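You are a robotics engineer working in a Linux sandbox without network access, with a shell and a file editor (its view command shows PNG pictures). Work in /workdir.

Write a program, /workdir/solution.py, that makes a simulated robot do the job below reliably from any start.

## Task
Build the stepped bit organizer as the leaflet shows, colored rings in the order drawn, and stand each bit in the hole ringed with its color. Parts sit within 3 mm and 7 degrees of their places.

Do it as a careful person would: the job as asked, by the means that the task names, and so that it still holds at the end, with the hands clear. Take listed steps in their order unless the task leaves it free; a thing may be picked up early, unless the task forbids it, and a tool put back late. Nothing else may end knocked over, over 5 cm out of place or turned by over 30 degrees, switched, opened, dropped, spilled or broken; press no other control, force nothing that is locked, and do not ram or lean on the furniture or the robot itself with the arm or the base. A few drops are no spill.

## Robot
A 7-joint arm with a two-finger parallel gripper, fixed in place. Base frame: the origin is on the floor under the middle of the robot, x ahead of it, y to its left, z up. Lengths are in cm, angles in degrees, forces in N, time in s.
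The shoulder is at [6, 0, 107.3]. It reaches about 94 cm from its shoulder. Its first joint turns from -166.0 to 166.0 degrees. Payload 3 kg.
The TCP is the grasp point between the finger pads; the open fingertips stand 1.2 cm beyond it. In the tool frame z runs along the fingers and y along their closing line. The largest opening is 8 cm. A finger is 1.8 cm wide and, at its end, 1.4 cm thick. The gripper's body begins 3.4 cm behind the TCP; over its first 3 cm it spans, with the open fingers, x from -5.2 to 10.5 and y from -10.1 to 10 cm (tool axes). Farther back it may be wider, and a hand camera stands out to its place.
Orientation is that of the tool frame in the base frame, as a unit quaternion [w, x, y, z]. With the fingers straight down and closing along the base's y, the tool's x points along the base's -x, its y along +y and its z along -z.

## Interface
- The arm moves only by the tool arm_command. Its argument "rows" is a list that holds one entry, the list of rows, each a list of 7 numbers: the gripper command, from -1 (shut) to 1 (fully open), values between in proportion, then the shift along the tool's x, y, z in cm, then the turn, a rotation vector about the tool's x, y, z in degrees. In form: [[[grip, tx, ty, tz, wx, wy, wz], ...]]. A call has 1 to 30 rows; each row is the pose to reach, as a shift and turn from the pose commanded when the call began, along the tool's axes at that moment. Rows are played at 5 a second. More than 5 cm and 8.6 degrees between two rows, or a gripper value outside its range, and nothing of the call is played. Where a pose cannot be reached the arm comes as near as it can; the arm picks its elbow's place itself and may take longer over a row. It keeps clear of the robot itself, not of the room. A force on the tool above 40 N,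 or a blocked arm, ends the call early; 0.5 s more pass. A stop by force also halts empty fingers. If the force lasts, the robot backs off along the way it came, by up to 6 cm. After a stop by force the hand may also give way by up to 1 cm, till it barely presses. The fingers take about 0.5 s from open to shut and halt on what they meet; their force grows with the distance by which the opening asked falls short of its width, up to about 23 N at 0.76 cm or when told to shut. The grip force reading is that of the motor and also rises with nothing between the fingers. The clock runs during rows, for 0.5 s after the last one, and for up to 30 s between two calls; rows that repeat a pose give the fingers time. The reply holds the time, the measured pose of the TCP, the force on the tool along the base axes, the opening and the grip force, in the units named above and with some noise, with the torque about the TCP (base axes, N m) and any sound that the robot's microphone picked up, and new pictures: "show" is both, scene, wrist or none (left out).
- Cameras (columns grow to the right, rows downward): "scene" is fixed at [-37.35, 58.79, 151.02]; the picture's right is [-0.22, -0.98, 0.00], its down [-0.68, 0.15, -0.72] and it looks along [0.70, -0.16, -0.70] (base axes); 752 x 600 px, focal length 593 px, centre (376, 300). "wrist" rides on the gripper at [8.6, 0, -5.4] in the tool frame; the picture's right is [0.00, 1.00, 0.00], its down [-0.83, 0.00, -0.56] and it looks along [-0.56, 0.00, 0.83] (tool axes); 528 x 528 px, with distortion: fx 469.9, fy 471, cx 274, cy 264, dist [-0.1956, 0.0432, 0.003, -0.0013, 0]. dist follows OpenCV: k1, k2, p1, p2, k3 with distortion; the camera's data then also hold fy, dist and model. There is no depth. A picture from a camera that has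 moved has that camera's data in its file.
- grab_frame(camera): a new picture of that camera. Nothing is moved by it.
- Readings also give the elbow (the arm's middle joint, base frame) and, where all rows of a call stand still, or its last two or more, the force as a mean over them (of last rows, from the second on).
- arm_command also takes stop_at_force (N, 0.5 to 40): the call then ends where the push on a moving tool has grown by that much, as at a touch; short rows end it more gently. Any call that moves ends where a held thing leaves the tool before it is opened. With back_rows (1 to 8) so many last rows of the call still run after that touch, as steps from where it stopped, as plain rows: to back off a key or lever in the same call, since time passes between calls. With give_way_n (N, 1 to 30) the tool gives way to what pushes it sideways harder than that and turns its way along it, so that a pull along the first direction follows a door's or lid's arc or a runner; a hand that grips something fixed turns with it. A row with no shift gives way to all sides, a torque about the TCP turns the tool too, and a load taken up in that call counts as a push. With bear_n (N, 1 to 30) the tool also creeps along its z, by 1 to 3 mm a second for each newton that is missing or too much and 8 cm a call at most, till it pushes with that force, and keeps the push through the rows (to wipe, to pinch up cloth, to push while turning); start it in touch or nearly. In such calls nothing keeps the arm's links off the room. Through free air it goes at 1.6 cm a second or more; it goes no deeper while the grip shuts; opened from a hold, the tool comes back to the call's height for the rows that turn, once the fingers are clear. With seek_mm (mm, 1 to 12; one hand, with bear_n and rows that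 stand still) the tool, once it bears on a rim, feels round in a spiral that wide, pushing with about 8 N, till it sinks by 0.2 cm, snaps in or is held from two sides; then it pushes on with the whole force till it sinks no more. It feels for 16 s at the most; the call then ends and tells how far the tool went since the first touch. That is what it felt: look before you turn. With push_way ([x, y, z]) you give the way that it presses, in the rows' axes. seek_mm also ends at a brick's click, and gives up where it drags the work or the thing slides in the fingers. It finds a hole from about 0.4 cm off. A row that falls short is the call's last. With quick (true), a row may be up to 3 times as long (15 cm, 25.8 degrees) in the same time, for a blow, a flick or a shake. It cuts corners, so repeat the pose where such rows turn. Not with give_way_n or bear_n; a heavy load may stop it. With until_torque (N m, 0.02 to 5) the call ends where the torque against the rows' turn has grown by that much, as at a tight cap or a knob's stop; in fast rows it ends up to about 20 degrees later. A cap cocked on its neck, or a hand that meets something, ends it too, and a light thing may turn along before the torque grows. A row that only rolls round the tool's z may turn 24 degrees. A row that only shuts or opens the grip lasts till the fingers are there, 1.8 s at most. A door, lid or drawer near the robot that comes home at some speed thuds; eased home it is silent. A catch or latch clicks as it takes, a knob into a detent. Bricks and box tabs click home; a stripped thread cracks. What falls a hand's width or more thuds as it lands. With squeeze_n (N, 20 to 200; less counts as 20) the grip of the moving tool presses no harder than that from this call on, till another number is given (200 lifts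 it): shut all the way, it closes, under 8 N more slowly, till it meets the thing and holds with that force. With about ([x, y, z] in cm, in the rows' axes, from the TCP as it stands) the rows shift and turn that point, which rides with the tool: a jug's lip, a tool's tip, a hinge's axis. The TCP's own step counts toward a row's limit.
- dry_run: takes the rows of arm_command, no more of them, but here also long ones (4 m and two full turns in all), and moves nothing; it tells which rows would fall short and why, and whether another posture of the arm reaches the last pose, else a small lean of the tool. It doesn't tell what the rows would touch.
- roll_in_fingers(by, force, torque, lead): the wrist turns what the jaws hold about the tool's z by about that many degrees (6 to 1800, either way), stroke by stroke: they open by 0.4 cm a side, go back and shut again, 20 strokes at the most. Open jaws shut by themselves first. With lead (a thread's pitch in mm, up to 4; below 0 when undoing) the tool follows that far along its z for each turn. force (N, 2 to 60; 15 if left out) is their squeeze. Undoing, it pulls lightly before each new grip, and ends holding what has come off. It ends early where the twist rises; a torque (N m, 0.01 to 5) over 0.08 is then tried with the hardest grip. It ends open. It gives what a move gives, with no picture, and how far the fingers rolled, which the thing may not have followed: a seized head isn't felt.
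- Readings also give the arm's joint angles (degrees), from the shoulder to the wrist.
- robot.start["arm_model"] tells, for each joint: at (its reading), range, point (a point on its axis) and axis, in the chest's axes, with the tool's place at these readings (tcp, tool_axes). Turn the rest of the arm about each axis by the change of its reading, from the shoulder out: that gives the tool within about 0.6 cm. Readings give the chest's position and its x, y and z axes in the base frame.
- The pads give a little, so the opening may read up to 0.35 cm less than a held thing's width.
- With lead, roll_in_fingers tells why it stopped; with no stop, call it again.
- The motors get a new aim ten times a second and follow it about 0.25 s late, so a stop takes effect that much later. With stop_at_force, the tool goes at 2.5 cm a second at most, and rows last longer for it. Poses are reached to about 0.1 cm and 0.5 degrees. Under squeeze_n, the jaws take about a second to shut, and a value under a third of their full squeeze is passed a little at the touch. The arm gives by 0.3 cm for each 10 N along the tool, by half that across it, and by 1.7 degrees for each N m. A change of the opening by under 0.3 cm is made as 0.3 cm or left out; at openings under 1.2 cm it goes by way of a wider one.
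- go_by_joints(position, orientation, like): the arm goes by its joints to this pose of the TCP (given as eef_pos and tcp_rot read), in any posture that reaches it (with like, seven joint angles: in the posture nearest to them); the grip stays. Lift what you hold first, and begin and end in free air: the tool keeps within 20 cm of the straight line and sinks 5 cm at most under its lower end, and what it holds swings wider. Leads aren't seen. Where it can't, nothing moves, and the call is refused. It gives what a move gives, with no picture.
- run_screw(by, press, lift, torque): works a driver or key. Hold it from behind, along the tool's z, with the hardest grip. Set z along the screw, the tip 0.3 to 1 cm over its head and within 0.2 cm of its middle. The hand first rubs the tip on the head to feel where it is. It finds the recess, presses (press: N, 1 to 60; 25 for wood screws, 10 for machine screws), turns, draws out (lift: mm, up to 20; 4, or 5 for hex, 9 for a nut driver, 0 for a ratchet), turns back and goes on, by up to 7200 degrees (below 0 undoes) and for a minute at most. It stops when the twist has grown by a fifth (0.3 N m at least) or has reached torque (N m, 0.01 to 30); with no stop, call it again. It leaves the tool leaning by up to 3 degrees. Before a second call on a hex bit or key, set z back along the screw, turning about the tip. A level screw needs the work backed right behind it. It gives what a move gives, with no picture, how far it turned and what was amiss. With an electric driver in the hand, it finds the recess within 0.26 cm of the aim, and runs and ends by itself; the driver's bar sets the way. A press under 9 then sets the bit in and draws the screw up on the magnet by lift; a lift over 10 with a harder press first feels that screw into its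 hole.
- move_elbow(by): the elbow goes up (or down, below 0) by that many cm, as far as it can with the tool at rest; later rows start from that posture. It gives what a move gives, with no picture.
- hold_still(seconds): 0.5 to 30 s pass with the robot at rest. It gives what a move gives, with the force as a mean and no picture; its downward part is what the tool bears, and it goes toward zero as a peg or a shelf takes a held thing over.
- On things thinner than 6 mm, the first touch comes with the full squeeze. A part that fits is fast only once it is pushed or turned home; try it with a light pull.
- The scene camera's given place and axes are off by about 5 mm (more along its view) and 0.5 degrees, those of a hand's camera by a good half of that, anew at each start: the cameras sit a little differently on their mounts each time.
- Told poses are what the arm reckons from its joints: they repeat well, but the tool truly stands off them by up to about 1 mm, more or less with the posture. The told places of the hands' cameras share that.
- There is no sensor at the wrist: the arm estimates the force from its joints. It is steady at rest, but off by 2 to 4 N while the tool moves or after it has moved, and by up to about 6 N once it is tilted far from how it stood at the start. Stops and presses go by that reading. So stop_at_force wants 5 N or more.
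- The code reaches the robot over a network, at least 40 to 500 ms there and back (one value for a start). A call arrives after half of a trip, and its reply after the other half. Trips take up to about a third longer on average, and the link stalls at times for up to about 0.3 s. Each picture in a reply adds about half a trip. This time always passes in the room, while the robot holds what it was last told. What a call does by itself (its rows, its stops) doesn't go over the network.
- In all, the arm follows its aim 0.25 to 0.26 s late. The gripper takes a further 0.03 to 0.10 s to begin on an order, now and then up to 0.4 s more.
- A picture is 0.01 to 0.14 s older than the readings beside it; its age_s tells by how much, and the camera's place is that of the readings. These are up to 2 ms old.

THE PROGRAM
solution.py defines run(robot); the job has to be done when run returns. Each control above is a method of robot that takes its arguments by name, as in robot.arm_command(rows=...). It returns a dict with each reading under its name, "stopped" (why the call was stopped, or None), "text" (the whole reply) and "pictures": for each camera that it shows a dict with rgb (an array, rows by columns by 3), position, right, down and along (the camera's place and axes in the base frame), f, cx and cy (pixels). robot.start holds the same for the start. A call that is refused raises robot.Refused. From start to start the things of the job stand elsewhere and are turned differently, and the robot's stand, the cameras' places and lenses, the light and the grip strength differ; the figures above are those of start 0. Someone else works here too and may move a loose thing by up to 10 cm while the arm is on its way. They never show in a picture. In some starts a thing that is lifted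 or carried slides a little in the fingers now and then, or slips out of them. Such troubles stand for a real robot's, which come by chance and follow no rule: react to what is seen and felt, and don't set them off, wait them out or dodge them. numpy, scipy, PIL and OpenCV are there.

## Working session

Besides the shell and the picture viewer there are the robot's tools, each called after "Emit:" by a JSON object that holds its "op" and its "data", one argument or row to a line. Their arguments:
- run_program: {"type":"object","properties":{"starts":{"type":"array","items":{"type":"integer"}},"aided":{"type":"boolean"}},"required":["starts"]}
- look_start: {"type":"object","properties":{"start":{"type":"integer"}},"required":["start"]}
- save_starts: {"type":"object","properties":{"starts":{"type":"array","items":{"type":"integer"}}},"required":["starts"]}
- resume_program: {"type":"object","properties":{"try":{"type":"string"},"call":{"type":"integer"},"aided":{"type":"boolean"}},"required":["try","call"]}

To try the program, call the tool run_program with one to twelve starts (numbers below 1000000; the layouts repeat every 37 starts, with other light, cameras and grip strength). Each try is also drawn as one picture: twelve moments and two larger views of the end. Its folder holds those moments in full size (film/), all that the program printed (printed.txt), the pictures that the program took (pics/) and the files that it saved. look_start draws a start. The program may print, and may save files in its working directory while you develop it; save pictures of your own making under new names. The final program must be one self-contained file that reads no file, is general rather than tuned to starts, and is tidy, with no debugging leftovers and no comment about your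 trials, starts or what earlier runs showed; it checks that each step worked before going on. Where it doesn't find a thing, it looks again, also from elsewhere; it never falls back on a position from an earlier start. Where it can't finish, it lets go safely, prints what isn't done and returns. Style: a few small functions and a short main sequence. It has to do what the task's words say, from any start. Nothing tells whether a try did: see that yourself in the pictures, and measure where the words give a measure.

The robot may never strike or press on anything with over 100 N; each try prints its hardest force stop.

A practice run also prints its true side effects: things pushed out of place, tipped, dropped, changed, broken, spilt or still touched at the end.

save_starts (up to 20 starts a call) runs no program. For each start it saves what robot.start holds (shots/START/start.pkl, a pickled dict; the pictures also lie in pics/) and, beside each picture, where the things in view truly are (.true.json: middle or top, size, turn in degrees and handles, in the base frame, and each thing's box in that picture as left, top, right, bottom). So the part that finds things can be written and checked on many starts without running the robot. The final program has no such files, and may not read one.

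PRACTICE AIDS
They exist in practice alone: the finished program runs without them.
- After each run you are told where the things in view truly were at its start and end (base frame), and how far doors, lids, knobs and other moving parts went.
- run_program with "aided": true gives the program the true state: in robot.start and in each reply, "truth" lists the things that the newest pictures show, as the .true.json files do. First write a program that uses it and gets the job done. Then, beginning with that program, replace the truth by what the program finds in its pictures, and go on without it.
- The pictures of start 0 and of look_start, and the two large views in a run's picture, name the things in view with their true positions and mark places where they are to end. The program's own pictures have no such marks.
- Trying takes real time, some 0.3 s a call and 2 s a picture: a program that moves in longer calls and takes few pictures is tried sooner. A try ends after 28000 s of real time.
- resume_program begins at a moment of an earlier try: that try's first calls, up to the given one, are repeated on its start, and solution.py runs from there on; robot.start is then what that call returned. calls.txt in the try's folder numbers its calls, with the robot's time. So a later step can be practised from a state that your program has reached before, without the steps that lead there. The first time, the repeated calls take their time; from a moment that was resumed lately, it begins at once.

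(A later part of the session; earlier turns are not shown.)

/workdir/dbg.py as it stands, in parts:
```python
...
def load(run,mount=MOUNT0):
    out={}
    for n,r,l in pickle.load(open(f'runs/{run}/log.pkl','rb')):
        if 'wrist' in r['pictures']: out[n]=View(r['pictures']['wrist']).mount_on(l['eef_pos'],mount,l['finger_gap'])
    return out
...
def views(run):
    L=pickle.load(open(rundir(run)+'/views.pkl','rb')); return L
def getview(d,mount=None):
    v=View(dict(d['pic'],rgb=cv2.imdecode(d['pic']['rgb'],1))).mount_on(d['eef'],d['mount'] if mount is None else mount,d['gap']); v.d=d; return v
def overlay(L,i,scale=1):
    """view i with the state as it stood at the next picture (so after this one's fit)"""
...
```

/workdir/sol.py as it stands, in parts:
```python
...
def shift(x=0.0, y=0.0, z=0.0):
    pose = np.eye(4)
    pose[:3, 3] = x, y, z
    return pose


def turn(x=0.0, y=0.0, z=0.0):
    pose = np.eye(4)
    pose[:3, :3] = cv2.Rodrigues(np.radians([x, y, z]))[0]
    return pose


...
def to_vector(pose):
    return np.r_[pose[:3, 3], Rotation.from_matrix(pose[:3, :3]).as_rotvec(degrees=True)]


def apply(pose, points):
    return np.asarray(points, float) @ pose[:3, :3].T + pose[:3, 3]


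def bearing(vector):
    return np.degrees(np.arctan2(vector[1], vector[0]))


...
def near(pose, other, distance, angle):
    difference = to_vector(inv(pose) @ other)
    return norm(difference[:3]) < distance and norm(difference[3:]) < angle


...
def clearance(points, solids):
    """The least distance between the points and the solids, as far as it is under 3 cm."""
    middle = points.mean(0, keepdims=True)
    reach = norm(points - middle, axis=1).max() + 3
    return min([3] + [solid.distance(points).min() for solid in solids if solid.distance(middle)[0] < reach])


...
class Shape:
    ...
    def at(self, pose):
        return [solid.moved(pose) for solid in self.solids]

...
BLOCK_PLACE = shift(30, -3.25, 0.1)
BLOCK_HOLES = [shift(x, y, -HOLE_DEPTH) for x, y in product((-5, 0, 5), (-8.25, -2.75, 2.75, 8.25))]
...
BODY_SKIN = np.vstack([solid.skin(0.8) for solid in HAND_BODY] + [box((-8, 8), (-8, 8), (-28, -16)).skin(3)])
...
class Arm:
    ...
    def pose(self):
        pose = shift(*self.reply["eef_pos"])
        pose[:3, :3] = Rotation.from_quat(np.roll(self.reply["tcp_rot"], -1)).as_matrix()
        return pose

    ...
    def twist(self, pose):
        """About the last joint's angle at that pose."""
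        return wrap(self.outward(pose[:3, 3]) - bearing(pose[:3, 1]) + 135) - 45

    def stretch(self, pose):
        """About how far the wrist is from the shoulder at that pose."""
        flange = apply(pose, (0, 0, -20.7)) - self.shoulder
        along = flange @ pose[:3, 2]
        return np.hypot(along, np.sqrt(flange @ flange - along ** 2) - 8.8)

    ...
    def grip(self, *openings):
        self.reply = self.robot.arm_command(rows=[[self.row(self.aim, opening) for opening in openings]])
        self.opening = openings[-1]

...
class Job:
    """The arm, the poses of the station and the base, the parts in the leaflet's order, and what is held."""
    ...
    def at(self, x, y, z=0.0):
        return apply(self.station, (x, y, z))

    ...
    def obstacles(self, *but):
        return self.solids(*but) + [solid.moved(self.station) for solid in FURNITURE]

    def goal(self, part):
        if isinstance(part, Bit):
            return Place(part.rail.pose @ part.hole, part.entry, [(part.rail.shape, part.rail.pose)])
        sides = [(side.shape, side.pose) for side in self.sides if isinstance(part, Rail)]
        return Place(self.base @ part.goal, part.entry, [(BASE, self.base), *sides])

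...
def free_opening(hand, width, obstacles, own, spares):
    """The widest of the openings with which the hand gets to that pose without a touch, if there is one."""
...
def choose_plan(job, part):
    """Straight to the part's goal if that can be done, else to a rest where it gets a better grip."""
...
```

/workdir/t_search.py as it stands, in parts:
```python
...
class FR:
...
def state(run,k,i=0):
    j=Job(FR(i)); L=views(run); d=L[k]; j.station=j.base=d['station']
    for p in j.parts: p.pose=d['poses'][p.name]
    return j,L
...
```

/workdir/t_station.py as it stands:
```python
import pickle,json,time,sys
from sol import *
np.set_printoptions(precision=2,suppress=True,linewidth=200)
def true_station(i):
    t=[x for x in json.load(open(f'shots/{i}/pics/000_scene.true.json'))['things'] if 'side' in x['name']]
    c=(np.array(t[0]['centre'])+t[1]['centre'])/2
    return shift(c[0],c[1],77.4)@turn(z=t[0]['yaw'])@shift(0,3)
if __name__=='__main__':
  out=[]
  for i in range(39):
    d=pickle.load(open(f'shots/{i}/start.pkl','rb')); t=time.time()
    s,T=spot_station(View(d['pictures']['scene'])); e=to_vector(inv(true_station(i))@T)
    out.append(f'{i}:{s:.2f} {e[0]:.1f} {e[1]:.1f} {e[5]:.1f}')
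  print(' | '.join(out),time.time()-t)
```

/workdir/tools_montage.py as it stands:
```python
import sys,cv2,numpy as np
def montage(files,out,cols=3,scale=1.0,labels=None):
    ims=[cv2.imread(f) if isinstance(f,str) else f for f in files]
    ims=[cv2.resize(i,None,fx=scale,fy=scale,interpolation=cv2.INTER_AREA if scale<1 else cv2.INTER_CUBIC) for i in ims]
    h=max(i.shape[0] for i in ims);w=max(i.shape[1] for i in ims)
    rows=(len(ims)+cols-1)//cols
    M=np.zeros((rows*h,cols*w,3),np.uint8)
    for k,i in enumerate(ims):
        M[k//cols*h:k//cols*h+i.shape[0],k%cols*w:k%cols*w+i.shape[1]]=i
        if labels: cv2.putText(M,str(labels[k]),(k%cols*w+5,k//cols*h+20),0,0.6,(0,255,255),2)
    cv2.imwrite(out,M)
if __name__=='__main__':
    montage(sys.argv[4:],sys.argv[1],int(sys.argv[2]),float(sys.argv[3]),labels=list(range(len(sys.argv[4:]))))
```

```bash
cd /workdir; cat src/f_plan.py; cat devtail.py sab.py build.sh ed.py
```

```text
# --------------------------------------------------------------------------------------- planning

# A grip, the fingers' opening for it, the part's pose as it is taken, and where and how it is put.
Plan = namedtuple("Plan", "grip opening source place")

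STANDOFF = shift(z=-5.5)


def awkwardness(job, hand):
    """Prefers a hand that points down, faces the leaflet and has not far to turn, on an arm that is bent."""
    facing = wrap(bearing(hand[:3, 1]) - bearing(job.station[:3, 0]) - 180)
    turning = job.arm.twist(hand) - job.arm.twist(job.arm.aim)
    return (180 - lean(hand)) / 30 + abs(facing) / 150 + abs(turning) / 800 + max(job.arm.stretch(hand) - 70, 0) / 2


def stances(job, part, grip, poses):
    """The part's poses, of the given ones and their equals, at which the grip may be reached; the best first."""
    found = []
    for (k, pose), spin in product(enumerate(poses), part.spins):
        hand = pose @ spin @ grip.pose
        if hand[2, 2] < -0.3 and job.arm.may_reach(hand):
            found.append((awkwardness(job, hand), k, pose @ spin))
    return sorted(found, key=lambda entry: entry[0])


def free_opening(hand, width, obstacles, own, spares):
    """The widest of the openings with which the hand gets to that pose without a touch, if there is one."""
    way = [hand @ shift(z=-back) for back in (0, 1.5, 3.5, 5.5)]
    if all(clearance(apply(pose, BODY_SKIN), obstacles + own) > 0.35 for pose in way):
        for spare in spares:
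            skin = finger_skin(width + spare)
            if all(clearance(apply(pose, skin), obstacles) > min(spare / 5, 0.15) for pose in way):
                return width + spare


def berths(job, part, grip, places):
    """The places in which the part can be put with that grip, each in the part's best spin first."""
    obstacles = job.obstacles(part)
    for _, k, pose in stances(job, part, grip, [place.pose for place in places]):
        if free_opening(pose @ grip.pose, grip.width, obstacles, part.shape.at(pose), [0.7]):
            yield places[k]._replace(pose=pose)


def plans(job, part, places, grips):
    """Ways to take the part and put it in one of the places, the cheapest first."""
    obstacles, ranked = job.obstacles(part), []
    for grip in grips:
        sources = stances(job, part, grip, [part.pose])
        if sources and (targets := stances(job, part, grip, [place.pose for place in places])):
            ranked.append((grip.cost + sources[0][0] + targets[0][0], grip, sources))
    for spares in ((1.4, 0.8), (0.4, 0.2)):
        for _, grip, sources in sorted(ranked, key=lambda entry: entry[0]):
            for _, _, pose in sources:
                if opening := free_opening(pose @ grip.pose, grip.width, obstacles, part.shape.at(pose), spares):
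                    yield from (Plan(grip, opening, pose, place) for place in islice(berths(job, part, grip, places), 1))
                    break


def choose_plan(job, part):
    """Straight to the part's goal if that can be done, else to a rest where it gets a better grip."""
    options = [([job.goal(part)], [grip for grip in part.grips if grip.square])]
    for places, grips in options + [(rests, part.grips) for rests in job.rests(part)]:
        for plan in islice(plans(job, part, places, grips), 10):
            pick, put = plan.source @ plan.grip.pose, plan.place.pose @ plan.grip.pose
            if job.arm.reaches([pick @ STANDOFF, pick, shift(z=4) @ pick, shift(z=4) @ put, put]):
                return plan
    raise Setback("no grip reaches it")


def choose_place(job, groups):
    """The first of the places that can be reached with the part as it lies in the fingers now."""
    grip = Grip(inv(job.hold), job.arm.gap, 0)
    for places in groups:
        for place in islice(berths(job, job.held, grip, places), 6):
            if job.arm.reaches([shift(z=4) @ place.pose @ grip.pose, place.pose @ grip.pose]):
                return place
    raise Setback("it cannot be put anywhere as it is held")


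# --------------------------------------------------------------------------------------- handling

def take(job, part):
    """Goes over the part, measures it from there, grips it and lifts it. Tells where it is to go."""
    arm = job.arm
    plan = choose_plan(job, part)
    for _ in range(3):
        standoff, arm.opening = plan.source @ plan.grip.pose @ STANDOFF, plan.opening
        job.travel(standoff)
        inspect(job, part, [arm.look()])
        plan = choose_plan(job, part)
        if near(plan.source @ plan.grip.pose @ STANDOFF, standoff, 1.2, 6):
            break
    else:
        raise Setback("it is not seen the same way twice")
    pick = plan.source @ plan.grip.pose
    note("take", part.name, inv(job.station) @ pick, plan.opening, plan.grip.cost, inv(job.station) @ plan.place.pose)
    arm.opening = plan.opening
    arm.move(pick @ shift(z=-3.2), step=1.0)
    arm.feel(pick, 10)
    part.lose(part.pose)
    if not near(arm.pose, pick, 0.3, 2):
        raise Setback("the fingers met something")
    arm.grip(min(plan.grip.width + 0.1, plan.opening - 0.3), 0, 0)
    job.held, job.hold = part, inv(plan.grip.pose)
    arm.move(shift(z=3.2) @ arm.aim, step=0.8)
    measure_hold(job, arm.look())
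    if near(job.hold @ plan.grip.pose, np.eye(4), 0.3, 3):
        return plan.place
    return choose_place(job, [[plan.place], *job.rests(part)])


def measure_hold(job, view):
    """Measures how the part lies in the fingers; a slide has to show clearly to be believed."""
    part, expected, others = job.held, view.hand @ job.hold, job.solids()
    if job.arm.gap < 0.6:
        raise Setback("it has slipped out of the fingers")
    pose, support = fit(part.shape, expected, [view], (0.04, 0.04, 0.02, 0.5, 1, 0.3), others, view.hand, False)
    for spread in ((0.08, 0.05, 0.3, 0.7, 2.5, 0.5), (0.5, 0.1, 0.7, 5, 7, 2)):
        if support < 0.9:
            slid, better = fit(part.shape, expected, [view], spread, others, view.hand)
            if better > support + 0.05 + spread[0] / 5:
                pose, support = slid, better
    note("hold", inv(view.hand) @ pose @ inv(job.hold), support, job.arm.gap)
    if support < 0.3:
        raise Setback("it does not lie in the fingers as it should")
    job.hold = inv(view.hand) @ pose
    return pose


def measure_place(job, place, view):
    """Where this picture shows the place to be, by its marks."""
    own = [solid.pose for shape, pose in place.marks for solid in shape.at(pose)]
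    others = [solid for solid in job.solids() if not any(np.allclose(solid.pose, pose, atol=0.01) for pose in own)]
    others += job.held.shape.at(view.hand @ job.hold)
    for spread in ((0.15, 0.15, 0.04, 0.05, 0.05, 0.3), (0.7, 0.7, 0.04, 0.05, 0.05, 2)):
        motion, support = fit_together(place.marks, [view], spread, place.pose, others)
        note("place", inv(place.pose) @ motion @ place.pose, support)
        if support > 0.55:
            return motion @ place.pose
    raise Setback("its place is not where it was")


def line_up(job, place):
    """Brings the held part just over its place, and tells where the pictures show that place."""
    arm, part, target = job.arm, job.held, place.pose
    over = shift(z=place.entry + part.hover)
    if part.aside is not None and place.marks:
        job.travel(over @ target @ inv(job.hold) @ part.aside)
        view = arm.look()
        measure_hold(job, view)
        target = measure_place(job, place, view)
    job.travel(over @ target @ inv(job.hold), lead=1.5)
    for _ in range(3):
        view = arm.look()
        pose = measure_hold(job, view)
        if part.aside is None and place.marks:
            target = measure_place(job, place, view)
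        miss = part.miss(pose, over @ target)
        note("line up", inv(over @ target) @ pose, miss)
        if miss[:2].max() > part.play / 2 or miss[2] > 0.2:
            arm.move(over @ target @ inv(pose) @ arm.aim)
        if miss[:2].max() < (2 * part.play if place.marks else 0.5) and miss[2] < 0.3:
            break
    return target


def put(job, place):
    """Lowers the held part into its place and lets go once it is seen to be down."""
    arm, part = job.arm, job.held
    for offset in (0, 0, 1, -1, 2, -2):
        target = line_up(job, place)
        above = arm.aim @ shift(offset * part.play)
        bottom = shift(z=-place.entry - part.hover - 0.3) @ above
        if offset:
            arm.move(above)
        arm.feel(bottom, 6)
        note("touch", inv(target) @ arm.pose @ job.hold)
        if place.entry and part.miss(arm.pose @ job.hold, target)[2] > 0.3:
            arm.wiggle(target, 1.6 * part.play)
            arm.feel(shift(z=bottom[2, 3] - arm.aim[2, 3]) @ arm.aim, 7)
        pose = measure_hold(job, arm.look())
        note("down", inv(target) @ pose, arm.reply["ft_force"])
        if part.miss(pose, target)[2] < (0.3 if place.entry else 0.6):
            if place.marks and place.marks[0][0] is not BLOCK:
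                job.move_base(target @ inv(place.pose) @ job.base)
            return release(job, target if place.entry else pose)
        arm.move(shift(z=above[2, 3] - arm.aim[2, 3] + 0.5) @ arm.aim, step=0.8)
    raise Setback("it does not go in")


def release(job, pose):
    arm = job.arm
    job.held.pose, job.held = pose, None
    arm.grip(arm.gap + 0.8, arm.gap + 0.8)
    arm.move(arm.aim @ STANDOFF, step=1.5)


def lay_down(job):
    """Lowers the held part onto the free front of the mat, just as it hangs, and lets go."""
    arm, part = job.arm, job.held
    low = apply(arm.aim @ job.hold, part.shape.skin)[:, 2].min()
    job.travel(shift(*job.at(0, -15, MAT_Z + 4) - (*arm.aim[:2, 3], low)) @ arm.aim)
    arm.feel(shift(z=-7) @ arm.aim, 6)
    release(job, None)
    part.lose(arm.aim)


def free_hand(job):
    """Backs the hand off after a setback; what it still holds is set down."""
    arm, part = job.arm, job.held
    arm.look()
    if part and arm.gap > 0.6:
        try:
            arm.move(shift(z=2) @ arm.aim, step=0.8)
            put(job, choose_place(job, job.rests(part)))
        except Setback as setback:
            note("SETBACK in free_hand", str(setback))
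            if job.held:
                lay_down(job) if arm.gap > 0.6 else free_hand(job)
        return
    if part:
        job.held = None
        part.lose(arm.pose @ job.hold)
    if clearance(apply(arm.aim, finger_skin(arm.gap)), job.obstacles()) < 1.5 or arm.aim[2, 3] < BASE_HEIGHT + 7:
        arm.move(arm.aim @ STANDOFF, step=1.5)


# -------------------------------------------------------------------------------------- the job

def install(job, part):
    """Takes the part to its goal, and checks that it sits there."""
    if part.pose is None:
        search(job, part)
    if not seated(job, part):
        put(job, take(job, part))
        inspect(job, part, [job.arm.look()])
    note("seated?", inv(job.goal(part).pose) @ part.pose)
    if seated(job, part):
        part.pose, part.done = job.goal(part).pose, True


def review(job):
    """Looks over the finished organizer; a part that does not sit in its place counts as not done."""
    views = [job.look_at(apply(job.base, (0, 0, 6)), 34, side, 60) for side in (-30, 30)]
    parts = [part for part in job.parts if part.done]
    motion, support = fit_together([(rail.shape, rail.pose) for rail in job.rails], views,
                                   (0.3, 0.3, 0.05, 0.05, 0.05, 1), job.base, job.solids(*job.rails))
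    note("review", inv(job.base) @ motion @ job.base, support)
    job.move_base(motion @ job.base)
    for part in parts:
        attempt(job, inspect, part, views)
        part.done = part.done and seated(job, part)


def attempt(job, step, *arguments):
    """Runs a step; after a setback it frees the hand and tells that the step has failed."""
    try:
        step(job, *arguments)
        return True
    except (Setback, job.arm.robot.Refused) as setback:
        name = " ".join([step.__name__] + [part.name for part in arguments[:1]])
        print(f"{name}: {setback}")
        note("SETBACK", name, str(setback), inv(job.station) @ job.arm.pose)
        if step is not free_hand and job.station is not None:
            attempt(job, free_hand) or attempt(job, free_hand)
        return False


def build(job):
    """Goes through the leaflet's steps in their order; within a step, what fails is tried again later."""
    for parts in (job.sides, *([rail] for rail in job.rails), job.bits):
        for _, part, _ in product(range(3), parts, range(2)):
            if not part.done:
                attempt(job, install, part)
        if not all(part.done for part in parts):
            return False
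    return True


def run(robot):
    job = Job(robot)
    calibrate(job, find_station(job, robot))
    attempt(job, survey_bits)
    attempt(job, search, job.rails[0])
    for _ in range(2):
        if not build(job) or attempt(job, review) and all(part.done for part in job.parts):
            break
    print("not done:", [part.name for part in job.parts if not part.done])


# ===== development only =====
import pickle as _pickle, time as _time, traceback as _tb
np.set_printoptions(precision=2, suppress=True, linewidth=200)
_LOG, _VIEWS, _JOB = [], [], []
def _fmt(a):
    if isinstance(a, np.ndarray) and a.shape == (4, 4): return str(to_vector(a).round(2))
    if isinstance(a, (float, np.floating)): return f"{a:.2f}"
    return str(a)
def note(*a):
    t = _JOB[0].arm.reply.get("time_s", 0) if _JOB else 0
    _LOG.append(f"{t:.0f}s v{len(_VIEWS)-1} " + " ".join(_fmt(x) for x in a))
    if _JOB: open("notes.txt", "a").write(_LOG[-1] + "\n")
_look = Arm.look
def _look2(self):
    v = _look(self); j = _JOB[0]
    _VIEWS.append(dict(pic=self.reply["pictures"]["wrist"], eef=self.reply["eef_pos"], gap=self.gap, mount=self.mount, t=self.reply["time_s"],
                       station=j.station, held=j.held and j.held.name, hold=j.hold, poses={p.name: p.pose for p in j.parts}, truth=self.reply.get("truth")))
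    return v
Arm.look = _look2
_init = Job.__init__
def _init2(self, robot):
    _init(self, robot); _JOB[:] = [self]
Job.__init__ = _init2
_run = run
def run(robot):
    t = _time.process_time(); _LOG.clear(); _VIEWS.clear()
    try:
        _run(robot)
    except Exception:
        note("CRASH", _tb.format_exc()); print(_tb.format_exc()[-600:])
    note("cpu", _time.process_time() - t)
    for v in _VIEWS:
        v["pic"] = dict(v["pic"], rgb=cv2.imencode(".jpg", v["pic"]["rgb"], [cv2.IMWRITE_JPEG_QUALITY, 97, cv2.IMWRITE_JPEG_SAMPLING_FACTOR, cv2.IMWRITE_JPEG_SAMPLING_FACTOR_444])[1])
    _pickle.dump(_VIEWS, open("views.pkl", "wb"))

DROPS = {"white bit": (0, 0, 1), "teal bit": (-1.5, 2, 3), "black bit": (-9, -8, 3), "grey bit": (0.5, 0.5, 4), "green bit": (-10, 3, 2), "brown bit": (1, 1, 1), "left side": (-2, -9, 4)}
_take = take
def take(job, part):
    place = _take(job, part)
    if part.name in DROPS:
        dx, dy, dz = DROPS.pop(part.name); arm = job.arm
        arm.move(shift(z=4) @ arm.aim)
        arm.move(shift(*job.station[:3, :3] @ (dx, dy, dz - 4)) @ arm.aim @ turn(y=6 if "bit" in part.name else 0, x=0 if "bit" in part.name else 14))
        arm.grip(3.5, 3.5, 3.5); arm.move(shift(z=3) @ arm.aim); arm.grip(0, 0, 0)
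        raise Setback("dropped on purpose")
    return place
#!/bin/bash
cd /workdir; cat src/[a-z]_*.py devtail.py > sol.py; cp sol.py solution.py; python -c "import sol"
def sub(path, old, new, count=1):
    s=open(path).read()
    assert old in s, (path, old[:60])
    open(path,'w').write(s.replace(old,new,count))
def cut(path, start, end, new):
    s=open(path).read(); i=s.index(start); j=s.index(end,i) if end else len(s)
    open(path,'w').write(s[:i]+new+s[j:])
```

```bash
cd /workdir; cat dbg.py t_search.py; ls runs/018_start0; grep -n "four hole\|SETBACK\|place" runs/018_start0/notes.txt | head -70
```

```text
import pickle,json,time,sys
import sol
from sol import *
from tools_montage import montage
np.set_printoptions(precision=3,suppress=True,linewidth=200)
def image(v,g=0.65):
    return (255*np.clip(v.light,0,1)**(g/2.2)).astype(np.uint8)[...,::-1].copy()
def draw(v,items,others=(),scale=1,im=None):
    im=image(v) if im is None else im
    if scale!=1: im=cv2.resize(im,None,fx=scale,fy=scale,interpolation=cv2.INTER_CUBIC)
    for k,(shape,pose) in enumerate(items):
        t=Trace((shape,pose),v,lambda view,x: inv(view.pose),np.zeros(1),others)
        for p in t.pixels: cv2.circle(im,tuple(int(round(16*((q+.5)*scale-.5))) for q in p),12,[(0,255,0),(255,255,0),(0,255,255),(255,0,255)][k%4],-1,cv2.LINE_AA,4)
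    return im
MOUNT0=CAMERA_MOUNT@from_vector([-0.135,0.19,0.68,-0.13,-0.16,0.08])
S0=shift(43.55,46.4,77.4)@turn(z=-45)@shift(0,3)
def load(run,mount=MOUNT0):
    out={}
    for n,r,l in pickle.load(open(f'runs/{run}/log.pkl','rb')):
        if 'wrist' in r['pictures']: out[n]=View(r['pictures']['wrist']).mount_on(l['eef_pos'],mount,l['finger_gap'])
    return out
import glob
class FakeRobot:
    def __init__(s): s.start=pickle.load(open('/workdir/shots/0/start.pkl','rb'))
PARTS={p.name:p for p in Job(FakeRobot()).parts}
def rundir(run): return glob.glob(f'/workdir/runs/{run:03d}_*')[0] if isinstance(run,int) else run
def views(run):
    L=pickle.load(open(rundir(run)+'/views.pkl','rb')); return L
def getview(d,mount=None):
    v=View(dict(d['pic'],rgb=cv2.imdecode(d['pic']['rgb'],1))).mount_on(d['eef'],d['mount'] if mount is None else mount,d['gap']); v.d=d; return v
def overlay(L,i,scale=1):
    """view i with the state as it stood at the next picture (so after this one's fit)"""
    v=getview(L[i]); n=L[min(i+1,len(L)-1)]; items=[(PARTS[k].shape,p) for k,p in L[i]['poses'].items() if p is not None]
    held=[]
    if L[i]['held']: held=[(PARTS[L[i]['held']].shape,v.hand@(n['hold'] if n['held']==L[i]['held'] else L[i]['hold']))]
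    solids=[s for sh,p in held for s in sh.at(p)]
    im=draw(v,held,scale=scale); 
    for sh,p in items:
        t=Trace((sh,p),v,lambda view,x: inv(view.pose),np.zeros(1),solids)
        for q in t.pixels: cv2.circle(im,tuple(int(round(16*((a+.5)*scale-.5))) for a in q),10,(255,255,0),-1,cv2.LINE_AA,4)
    return im
if __name__=='__main__':
    L=views(int(sys.argv[1])); idx=[int(a) for a in sys.argv[2:]]
    montage([overlay(L,i) for i in idx],'/workdir/tmp/m.png',min(4,len(idx)),0.8 if len(idx)>3 else 1,labels=idx)
from dbg import *
class FR:
    def __init__(s,i): s.start=pickle.load(open(f'/workdir/shots/{i}/start.pkl','rb'))
    def dry_run(s,rows): return {}
def state(run,k,i=0):
    j=Job(FR(i)); L=views(run); d=L[k]; j.station=j.base=d['station']
    for p in j.parts: p.pose=d['poses'][p.name]
    return j,L
if __name__=='__main__':
  for run,i in (('runs/013_start5',5),('runs/013_start2',2),('runs/013_start16',16)):
    j,L=state(run,7,i); V=[getview(L[k]) for k in (7,8)]
    for p in j.rails+j.sides[:1]:
        p.pose=None
        for a in p.lies:
            t=time.time(); o=j.solids()
            g=[x for v in V for x in spot_part(p,a,v,j.station@shift(-36,-3,MAT_Z-0.5),o,2)]; t1=time.time()
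            s,pose=best_fit(p,g,V,(0.5,0.5,0.6,6,2,1.5),o)
            print(p.name,to_vector(a)[3:],len(g),round(s,2),None if pose is None else to_vector(inv(j.station)@pose).round(1),round(t1-t,1),round(time.time()-t1,1))
            if s>0.72: p.pose=pose; break
calls.txt
film
film.png
notes.txt
pics
printed.txt
solution.py
views.pkl
15:45s v8 locate four hole rail 0.83 [-44.1   -7.03  -1.39  -0.76  -0.76  86.7 ]
20:77s v10 SETBACK install left side dropped on purpose [ -20.52   -8.41   12.98 -119.87  119.55  -15.06]
25:113s v15 SETBACK install left side the arm fell short [   8.92  -13.82    9.1  -113.92   96.3    40.04]
35:148s v21 place [-0.01 -0.01  0.01  0.    0.   -0.01] 0.85
47:176s v27 place [-0.01 -0.02  0.01 -0.   -0.    0.02] 0.86
59:213s v33 place [-0.03  0.05  0.02 -0.01  0.   -0.06] 0.56
67:230s v37 inspect four hole rail 0.97 [-0.02  0.03  0.06  0.88  0.05 -0.03]
68:230s v37 take four hole rail [ -44.13   -7.05   -1.68 -123.5   130.89   -0.14] 4.60 0.00 [-0.06  0.03  5.6   0.    0.   -0.06]
71:246s v39 place [-0.    0.04 -0.    0.   -0.   -0.02] 0.50
72:246s v39 place [-0.01  0.11 -0.    0.   -0.    0.33] 0.51
73:246s v39 SETBACK install four hole rail its place is not where it was [  -6.15    3.48   10.99    0.33 -179.65   -0.36]
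74:249s v40 SETBACK in free_hand it cannot be put anywhere as it is held
75:267s v42 locate four hole rail 0.93 [  0.26 -14.97   0.1    0.75  -0.03   0.09]
76:275s v43 inspect four hole rail 0.97 [-0.   -0.    0.1  -0.81 -0.06 -0.06]
77:275s v43 take four hole rail [  0.26 -14.97   0.29 179.94   0.04   0.15] 4.60 0.00 [  8.  -14.    0.1  -0.   -0.   -0. ]
84:294s v47 inspect four hole rail 0.97 [ 0.02  0.    0.01 -0.12 -0.11  0.02]
86:303s v48 inspect four hole rail 0.96 [-0.01  0.03 -0.02 -0.03  0.03  0.01]
87:303s v48 take four hole rail [  14.01  -13.96   -0.14   -0.01 -165.07    0.14] 4.60 2.75 [-0.06  0.03  5.6   0.    0.   -0.06]
90:316s v50 place [0. 0. 0. 0. 0. 0.] 0.00
91:316s v50 place [0. 0. 0. 0. 0. 0.] 0.00
92:316s v50 SETBACK install four hole rail its place is not where it was [   1.14    3.48   12.21    0.04 -164.91   -0.14]
98:332s v54 inspect four hole rail 0.96 [-0.   -0.    0.01  0.02  0.08  0.01]
99:332s v54 take four hole rail [  14.03  -13.99   -0.14    0.1  -165.06    0.23] 4.60 2.75 [-0.06  0.03  5.6   0.    0.   -0.06]
102:345s v56 place [0. 0. 0. 0. 0. 0.] 0.00
103:345s v56 place [0. 0. 0. 0. 0. 0.] 0.00
104:345s v56 SETBACK install four hole rail its place is not where it was [   1.21    3.52   12.31    0.04 -165.06   -0.05]
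110:361s v60 inspect four hole rail 0.96 [ 0.    0.01  0.02 -0.12  0.08 -0.03]
111:361s v60 take four hole rail [  13.99  -13.99   -0.13    0.04 -165.04    0.13] 4.60 2.75 [-0.06  0.03  5.6   0.    0.   -0.06]
114:374s v62 place [0. 0. 0. 0. 0. 0.] 0.00
115:374s v62 place [0. 0. 0. 0. 0. 0.] 0.00
116:374s v62 SETBACK install four hole rail its place is not where it was [   1.16    3.54   12.29    0.04 -164.59    0.05]
122:390s v66 inspect four hole rail 0.97 [-0.02  0.01 -0.01 -0.11  0.06 -0.01]
123:390s v66 take four hole rail [  14.01  -13.95   -0.16   -0.42 -165.06    0.32] 4.60 2.75 [-0.06  0.03  5.6   0.    0.   -0.06]
126:404s v68 place [0. 0. 0. 0. 0. 0.] 0.00
127:404s v68 place [0. 0. 0. 0. 0. 0.] 0.00
128:404s v68 SETBACK install four hole rail its place is not where it was [   1.17    3.43   12.3     0.57 -165.01   -0.21]
```

```bash
cd /workdir; cat > tmp/a.py <<'E'
import sys; sys.path.insert(0,'/workdir')
from dbg import *
L=views('runs/018_start0')
ims=[]
for i in (33,39,50,38):
    v=getview(L[i]); 
    ims.append(overlay(L,i))
montage(ims,'/workdir/tmp/m.png',2,1,labels=[33,39,50,38])
E
python tmp/a.py; grep -h " place " runs/01[348]_*/notes.txt | awk '{print $NF}' | sort -n | uniq -c | head -60
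```

```text
      1 -0.36]
      1 -0.21]
      1 -0.14]
      1 -0.05]
      8 0.00
      1 0.05]
      1 0.39
      1 0.50
      1 0.51
      1 0.53
      2 0.56
      2 0.57
      2 0.59
      1 0.60
      1 0.61
      3 0.62
      2 0.63
      4 0.64
      2 0.67
      2 0.68
      1 0.69
      1 0.71
      1 0.72
      1 0.73
      1 0.77
      1 0.81
      3 0.83
      4 0.84
      2 0.85
      3 0.86
      3 0.87
     12 0.88
     32 0.89
     35 0.90
     18 0.91
     18 0.92
     16 0.93
     12 0.94
      5 0.95
      7 0.96
      6 0.97
      2 0.98
     11 0.99
```

View /workdir/tmp/m.png

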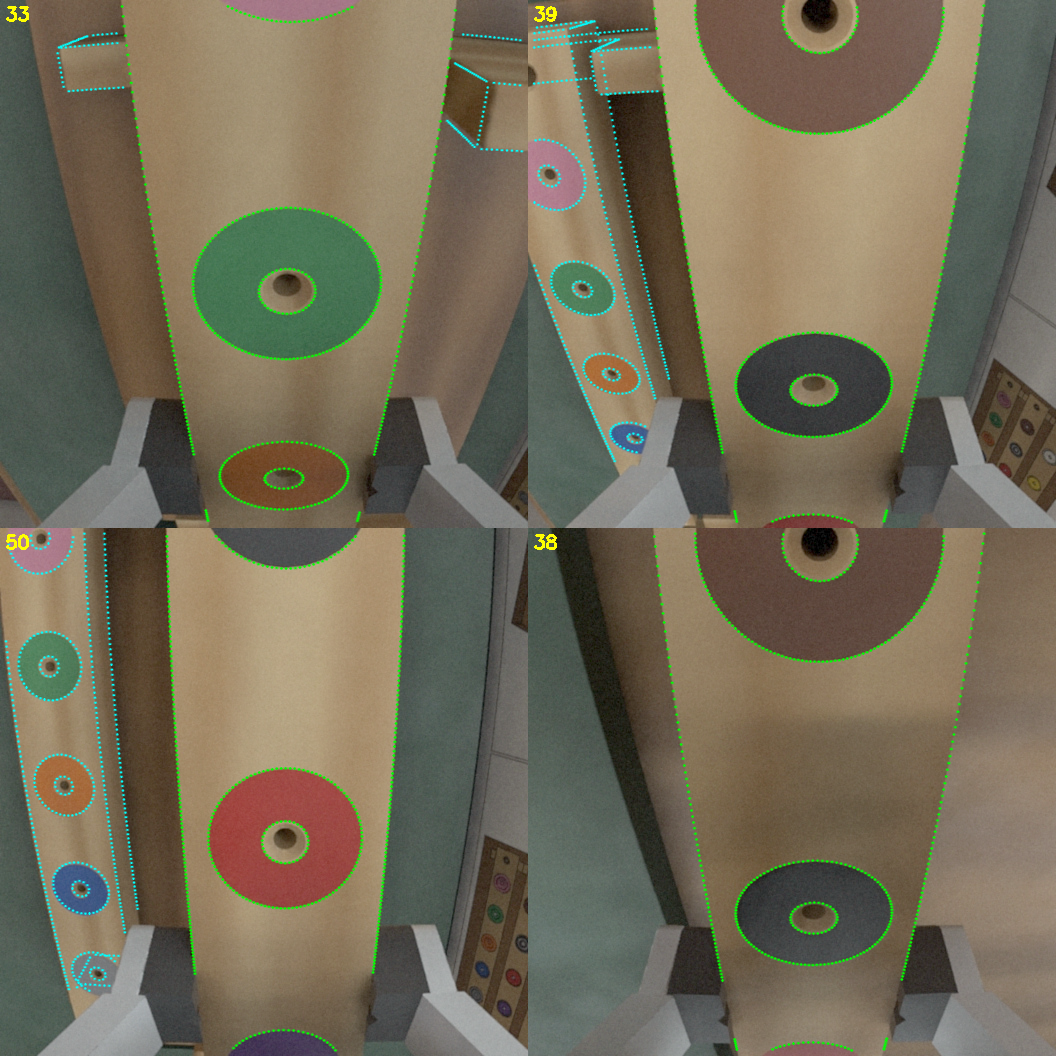

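```bash
cd /workdir; grep -n "four hole\|SETBACK" runs/018_start8/notes.txt | head -12; python - <<'E'
import json
d=json.load(open('/workdir/shots/8/pics/000_scene.true.json'))
print(type(d)); 
for t in (d if isinstance(d,list) else d.get('things',d)):
    print(str(t)[:200])
E
```

```text
15:46s v8 locate four hole rail 0.85 [-42.6   -3.54  -1.45  -1.11   1.32 -88.71]
20:79s v10 SETBACK install left side dropped on purpose [ -20.47   -8.38   12.99 -120.11  119.62  -14.83]
70:224s v37 SETBACK install four hole rail no grip reaches it [ -0.07  -4.53   8.72   0.34 179.76  -0.43]
71:234s v38 SETBACK install four hole rail no grip reaches it [ -0.07  -4.53   8.73   0.34 179.76  -0.43]
72:242s v39 SETBACK install four hole rail no grip reaches it [ -0.07  -4.53   8.73   0.34 179.76  -0.43]
73:251s v40 SETBACK install four hole rail no grip reaches it [ -0.07  -4.53   8.73   0.34 179.76  -0.43]
74:260s v41 SETBACK install four hole rail no grip reaches it [ -0.07  -4.53   8.73   0.34 179.76  -0.43]
75:269s v42 SETBACK install four hole rail no grip reaches it [ -0.07  -4.53   8.73   0.34 179.76  -0.43]
<class 'dict'>
{'name': 'stepped side', 'centre': [34.0, 55.9, 78.6], 'size': [1.2, 13.8, 8.4], 'yaw': -45.0, 'tilt': 0, 'foot_top_z': [74.4, 82.8], 'box': [268, 312, 321, 366]}
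{'name': 'stepped side', 'centre': [60.2, 29.8, 78.6], 'size': [1.2, 13.8, 8.4], 'yaw': -45.0, 'tilt': 0, 'foot_top_z': [74.4, 82.8], 'box': [382, 232, 430, 279]}
{'name': 'pink cone stone', 'centre': [70.0, 23.4, 78.7], 'size': [1.6, 1.6, 5.6], 'yaw': -45.0, 'tilt': 2, 'foot_top_z': [75.9, 81.5], 'box': [424, 219, 431, 233]}
{'name': 'green barrel stone', 'centre': [65.8, 12.1, 78.5], 'size': [1.3, 1.3, 5.2], 'yaw': -45.0, 'tilt': 2, 'foot_top_z': [75.9, 81.1], 'box': [474, 227, 480, 241]}
{'name': 'orange bullet stone', 'centre': [70.4, 30.8, 78.7], 'size': [1.4, 1.4, 5.6], 'yaw': -45.0, 'tilt': 2, 'foot_top_z': [75.9, 81.5], 'box': [394, 220, 400, 234]}
{'name': 'blue wheel stone', 'centre': [58.7, 19.1, 78.1], 'size': [1.9, 1.9, 4.3], 'yaw': -45.0, 'tilt': 2, 'foot_top_z': [75.9, 80.2], 'box': [448, 248, 457, 261]}
{'name': 'grey cup stone', 'centre': [69.7, 16.0, 78.3], 'size': [1.6, 1.6, 4.8], 'yaw': -45.0, 'tilt': 2, 'foot_top_z': [75.9, 80.7], 'box': [455, 219, 462, 233]}
{'name': 'five hole rail', 'centre': [28.1, 72.3, 76.5], 'size': [26.2, 3.2, 2.0], 'yaw': 45.0, 'tilt': 0, 'foot_top_z': [75.5, 77.5], 'box': [165, 335, 265, 410]}
{'name': 'brown coarse drum', 'centre': [73.9, 27.3, 78.4], 'size': [1.5, 1.5, 5.0], 'yaw': -45.0, 'tilt': 2, 'foot_top_z': [75.9, 80.9], 'box': [407, 211, 413, 225]}
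{'name': 'black fine drum', 'centre': [62.6, 23.0, 78.3], 'size': [1.3, 1.3, 4.8], 'yaw': -45.0, 'tilt': 2, 'foot_top_z': [75.9, 80.7], 'box': [430, 239, 436, 252]}
{'name': 'red flap sander', 'centre': [73.5, 19.8, 78.1], 'size': [2.2, 2.2, 4.4], 'yaw': -45.0, 'tilt': 2, 'foot_top_z': [75.9, 80.3], 'box': [436, 212, 445, 224]}
{'name': 'purple abrasive buff', 'centre': [62.2, 15.6, 78.2], 'size': [2.2, 2.2, 4.6], 'yaw': -45.0, 'tilt': 2, 'foot_top_z': [75.9, 80.5], 'box': [460, 238, 470, 251]}
{'name': 'four hole rail', 'centre': [16.6, 72.6, 75.0], 'size': [26.2, 3.2, 2.0], 'yaw': -134.0, 'tilt': 0, 'foot_top_z': [74.0, 76.0], 'box': [158, 380, 265, 461]}
{'name': 'white felt bob', 'centre': [66.5, 26.9, 78.3], 'size': [2.0, 2.0, 4.7], 'yaw': -45.0, 'tilt': 2, 'foot_top_z': [75.9, 80.6], 'box': [411, 229, 419, 243]}
{'name': 'yellow cotton mop', 'centre': [77.4, 23.7, 78.2], 'size': [2.4, 2.4, 4.5], 'yaw': -45.0, 'tilt': 2, 'foot_top_z': [75.8, 80.5], 'box': [417, 204, 427, 216]}
{'name': 'teal rubber point', 'centre': [66.1, 19.5, 78.8], 'size': [1.3, 1.3, 5.8], 'yaw': -45.0, 'tilt': 2, 'foot_top_z': [75.9, 81.7], 'box': [443, 227, 449, 242]}
```

```bash
cd /workdir; cat > tmp/a.py <<'E'
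import sys; sys.path.insert(0,'/workdir')
from t_search import *
L=views('runs/018_start8'); print(len(L))
j,L=state('runs/018_start8',len(L)-1,8)
for p in j.sides+j.rails[:1]: p.done=True
p=j.rails[1]
for r in j.rails: print(r.name,to_vector(inv(j.station)@r.pose))
print(to_vector(j.station), j.arm.shoulder)
obst=j.obstacles(p)
for g in p.grips[:40]:
    h=p.pose@g.pose; t=j.goal(p).pose@g.pose
    print(to_vector(g.pose).round(0), round(j.arm.stretch(h),1), round(j.arm.twist(h)), round(j.arm.stretch(t),1), round(j.arm.twist(t)), free_opening(h,g.width,obst,p.shape.at(p.pose),(1.4,0.8)), round(clearance(apply(h,BODY_SKIN),obst+p.shape.at(p.pose)),2))
E
python tmp/a.py
```

```text
44
five hole rail [ 0.006 -4.557  3.2    0.002 -0.    -0.109]
four hole rail [-42.598  -3.544  -1.452  -1.109   1.315 -88.707]
three hole rail [-24.141  -3.001   0.092  -0.209  -0.399  89.939]
[ 49.223  44.992  77.4    -0.002   0.001 -44.962] [  6.     0.01 107.3 ]
[  0.   0.  -0.   0. 180.   0.] 65.1 -145 53.7 91 None 3
[   0.    0.   -0.   -0. -165.   -0.] 61.6 -145 53.9 91 None 2.46
[  0.   0.  -0.   0. 165.   0.] 69.5 -145 54.1 91 None 1.52
[   0.    0.   -0.   -0. -150.   -0.] 59.3 -145 54.6 91 None 0.77
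[  0.   0.  -0. 180.   0.   0.] 65.1 35 53.7 -89 None 3
[   0.    0.   -0. -178.   -0.  -23.] 69.5 35 54.1 -89 None 2.46
[  0.   0.  -0. 178.   0. -23.] 61.6 35 53.9 -89 None 1.52
[   0.    0.   -0. -174.   -0.  -47.] 74.4 35 55.0 -89 None 0.77
[  3.   0.  -0.   0. 180.   0.] 62.8 -143 53.7 88 None 3
[   3.    0.   -0.   -0. -165.   -0.] 59.3 -143 54.2 88 None 2.46
[  3.   0.  -0.   0. 165.   0.] 67.1 -143 53.9 88 None 1.52
[   3.    0.   -0.   -0. -150.   -0.] 57.0 -143 55.1 88 None 0.77
[  3.   0.  -0. 180.   0.   0.] 62.8 37 53.7 -92 None 3
[   3.    0.   -0. -178.   -0.  -23.] 67.1 37 53.9 -92 None 2.46
[  3.   0.  -0. 178.   0. -23.] 59.3 37 54.2 -92 None 1.64
[   3.    0.   -0. -174.   -0.  -47.] 71.9 37 54.5 -92 None 0.77
[ -3.   0.  -0.   0. 180.   0.] 67.6 -146 53.9 94 None 3
[  -3.    0.   -0.   -0. -165.   -0.] 64.0 -146 53.8 94 None 2.46
[ -3.   0.  -0.   0. 165.   0.] 72.1 -146 54.5 94 None 1.64
[  -3.    0.   -0.   -0. -150.   -0.] 61.5 -146 54.2 94 None 0.77
[ -3.   0.  -0. 180.   0.   0.] 67.6 34 53.9 -86 None 3
[  -3.    0.   -0. -178.   -0.  -23.] 72.1 34 54.5 -86 None 2.46
[ -3.   0.  -0. 178.   0. -23.] 64.0 34 53.8 -86 None 1.52
[  -3.    0.   -0. -174.   -0.  -47.] 77.0 34 55.6 -86 None 0.77
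[  6.   0.  -0.   0. 180.   0.] 60.4 -142 53.9 86 None 3
[   6.    0.   -0.   -0. -165.   -0.] 57.1 -142 54.6 86 None 2.46
[  6.   0.  -0.   0. 165.   0.] 64.6 -142 53.8 86 None 1.52
[   6.    0.   -0.   -0. -150.   -0.] 54.9 -142 55.7 86 None 0.77
[  6.   0.  -0. 180.   0.   0.] 60.4 38 53.9 -94 None 3
[   6.    0.   -0. -178.   -0.  -23.] 64.6 38 53.8 -94 None 2.46
[  6.   0.  -0. 178.   0. -23.] 57.1 38 54.6 -94 None 2.0
[   6.    0.   -0. -174.   -0.  -47.] 69.4 38 54.2 -94 None 0.77
[ -6.   0.  -0.   0. 180.   0.] 70.1 -147 54.1 97 None 3
[  -6.    0.   -0.   -0. -165.   -0.] 66.4 -147 53.8 97 None 2.46
[ -6.   0.  -0.   0. 165.   0.] 74.6 -147 55.0 97 None 2.49
[  -6.    0.   -0.   -0. -150.   -0.] 63.9 -147 54.0 97 None 0.77
[ -6.   0.  -0. 180.   0.   0.] 70.1 33 54.1 -83 None 3
[  -6.    0.   -0. -178.   -0.  -23.] 74.6 33 55.0 -83 None 2.46
[ -6.   0.  -0. 178.   0. -23.] 66.4 33 53.8 -83 None 1.52
[  -6.    0.   -0. -174.   -0.  -47.] 79.6 33 56.4 -83 None 0.77
```

```bash
cd /workdir; cat t_plan.py; cat > tmp/a.py <<'E'
import sys; sys.path.insert(0,'/workdir')
from t_search import *
L=views('runs/018_start8')
montage([overlay(L,i) for i in (7,8)],'/workdir/tmp/m.png',2,1,labels=[7,8])
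E
python tmp/a.py
```

```text
from t_search import *
from t_station import true_station
seen=set()
for i in range(37):
    S=true_station(i); key=tuple(S[:2,3].round())
    if key in seen: continue
    seen.add(key)
    j=Job(FR(i)); j.station=j.base=S
    ks=dict(zip(['pink', 'green', 'orange', 'blue', 'grey','brown','black','red','purple','white','yellow','teal'],[6,8,3,0,9,7,1,10,4,2,11,5]))
    for p in j.sides+j.rails: p.pose=S@p.goal; p.done=True
    for b in j.bits: b.pose=S@BLOCK_PLACE@BLOCK_HOLES[ks[b.colour]]
    out=[]
    for b in j.bits*3:
        if b.done: continue
        try: p=choose_plan(j,b)
        except Setback: out.append(b.colour[:3]+'!'); continue
        pitch=round(180-lean(p.grip.pose))*int(np.sign((p.grip.pose)[2,0] or 1))
        direct=near(p.place.pose,j.goal(b).pose,0.1,400); b.pose=p.place.pose; b.done=direct
        if pitch or not direct: out.append(f'{b.colour[:3]}{pitch}'+('' if direct else 'R'))
    print(i,key,' '.join(out),[b.colour for b in j.bits if not b.done])
```

View /workdir/tmp/m.png

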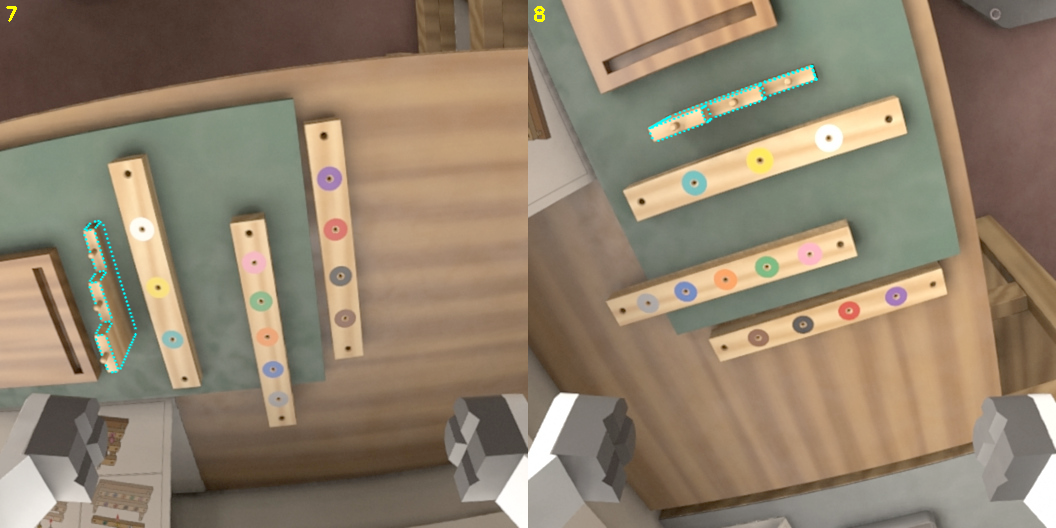

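```bash
cd /workdir; cat t_station.py | head -20; cat > t_rails.py <<'E'
from t_search import *
from t_station import true_station
def things(i):
    out={}
    for f in glob.glob(f'/workdir/shots/{i}/pics/*.true.json'):
        d=json.load(open(f))
        for t in d['things']: out.setdefault(t['name'],t)
    return out
def rail_pose(t):
    P=shift(*t['centre'])@turn(z=t['yaw'])
    return P@turn(x=t['tilt'])@shift(z=1)
if __name__=='__main__':
  for i in range(37):
    S=true_station(i); T=things(i)
    j=Job(FR(i)); j.station=j.base=S
    ks=dict(zip(['pink', 'green', 'orange', 'blue', 'grey','brown','black','red','purple','white','yellow','teal'],[6,8,3,0,9,7,1,10,4,2,11,5]))
    for p in j.sides: p.pose=S@p.goal; p.done=True
    for b in j.bits: b.pose=S@BLOCK_PLACE@BLOCK_HOLES[ks[b.colour]]
    for r in j.rails:
        if r.name in T: r.pose=rail_pose(T[r.name])
    out=[]
    for r in j.rails:
        if r.pose is None: out.append('?'); r.pose=S@r.goal; continue
        v=to_vector(inv(S)@r.pose); s=f"({v[0]:.1f},{v[1]:.0f},{v[2]:.1f},{T[r.name]['yaw']-bearing(S[:,0]):.0f},t{T[r.name]['tilt']})"
        try:
            p=choose_plan(j,r); direct=near(p.place.pose,j.goal(r).pose,0.1,400)
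            s+=f"{'' if direct else 'R'}"+(f" c{p.grip.cost:.1f}" if p.grip.cost else '')+(f" o{p.opening:.1f}" if p.opening<4.5 else '')
        except Setback: s+=' !!!'
        out.append(s); r.pose=S@r.goal; r.done=True
    print(i,' '.join(out))
E
python t_rails.py
```

```text
import pickle,json,time,sys
from sol import *
np.set_printoptions(precision=2,suppress=True,linewidth=200)
def true_station(i):
    t=[x for x in json.load(open(f'shots/{i}/pics/000_scene.true.json'))['things'] if 'side' in x['name']]
    c=(np.array(t[0]['centre'])+t[1]['centre'])/2
    return shift(c[0],c[1],77.4)@turn(z=t[0]['yaw'])@shift(0,3)
if __name__=='__main__':
  out=[]
  for i in range(39):
    d=pickle.load(open(f'shots/{i}/start.pkl','rb')); t=time.time()
    s,T=spot_station(View(d['pictures']['scene'])); e=to_vector(inv(true_station(i))@T)
    out.append(f'{i}:{s:.2f} {e[0]:.1f} {e[1]:.1f} {e[5]:.1f}')
  print(' | '.join(out),time.time()-t)
0 (-34.0,-5,0.1,90,t0) (-44.1,-7,-1.4,87,t0) ?
1 (-30.5,-3,0.1,90,t0) (-42.8,2,-0.3,-124,t8) c1.8 ?
2 (-30.5,-3,0.1,90,t0) (-45.6,-0,-0.4,-44,t5) ?
3 (-44.8,-1,-1.4,-104,t0) c2.0 (-36.8,-3,0.1,90,t0) ?
4 (-29.8,-0,0.1,89,t0) (-36.3,6,0.1,-89,t0) c1.8 ?
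5 (-30.5,-3,0.1,90,t0) (-42.3,2,-0.8,-90,t30)R c3.0 ?
6 (-30.5,-3,0.1,90,t0) (-45.4,-7,-1.4,87,t0) ?
7 (-30.4,-3,0.1,90,t0) (-44.5,0,-0.9,-100,t32)R c3.0 ?
8 (-34.3,4,0.1,90,t0) (-42.6,-4,-1.4,-89,t0) !!! ?
9 (-30.5,-3,0.1,90,t0) (-46.6,-1,-0.4,8,t4) !!! ?
10 (-30.5,-3,0.1,90,t0) (-43.8,-6,-0.3,131,t6) ?
11 (-30.5,-3,0.1,90,t0) (-39.7,-6,0.1,-76,t0) ?
12 (-30.5,-3,0.1,90,t0) (-42.8,-3,-0.5,75,t11) c1.0 o4.0 ?
13 (-30.5,-3,0.1,90,t0) (-43.2,4,-1.4,-85,t0) c0.8 o3.4 ?
14 (-30.4,-3,0.1,90,t0) (-43.2,-2,-1.4,90,t0) c2.8 o3.4 ?
15 (-29.5,-2,0.1,87,t0) (-42.5,3,-0.3,63,t9) c1.0 ?
16 (-29.0,-2,0.1,-91,t0) (-38.5,3,0.1,74,t0) c1.0 ?
17 (-31.9,7,0.1,-94,t0) (-42.5,5,-0.4,107,t11) c2.8 ?
18 (-30.5,-3,0.1,90,t0) (-40.8,1,-0.0,-72,t14) ?
19 (-30.4,-3,0.1,90,t0) (-46.3,-0,-0.6,122,t6) ?
20 (-30.5,-3,0.1,90,t0) (-43.5,2,-0.3,-60,t8) ?
21 (-30.5,4,0.1,-86,t0) (-45.3,-5,-0.4,-129,t6) ?
22 (-30.5,-3,0.1,90,t0) (-40.2,-0,-0.0,76,t17)R c3.0 ?
23 (-30.5,-3,0.1,90,t0) (-46.0,-5,-0.5,-52,t6) ?
24 (-30.4,-3,0.1,90,t0) (-38.1,7,0.1,97,t0) ?
25 (-45.8,0,-1.4,75,t0) (-36.8,-3,0.1,90,t0) ?
26 (-30.5,-3,0.1,90,t0) ? (-24.2,-3,0.1,90,t0)
27 (-30.4,-3,0.1,90,t0) (-39.2,-6,0.1,-73,t0) ?
28 (-30.5,-3,0.1,90,t0) (-42.1,-1,-1.4,92,t0) !!! ?
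29 (-30.5,-3,0.1,90,t0) (-36.8,-3,0.1,90,t0) ?
30 (-30.5,-3,0.1,90,t0) (-41.9,5,-0.4,104,t13)R c4.3 ?
31 (-30.5,-3,0.1,90,t0) (-36.8,-3,0.1,90,t0) ?
32 (-30.4,-3,0.1,90,t0) (-43.8,4,-1.8,-88,t90)R o3.4 ?
33 (-30.5,-3,0.1,90,t0) (-44.0,3,-0.4,-63,t8) c1.0 ?
34 (-30.4,-3,0.1,90,t0) (-44.6,1,-0.3,-42,t6) ?
35 (-30.5,-3,0.1,90,t0) (-36.8,-3,0.1,90,t0) ?
36 (-46.5,-2,-1.4,98,t0) (-35.4,-1,0.1,93,t0) ?
```

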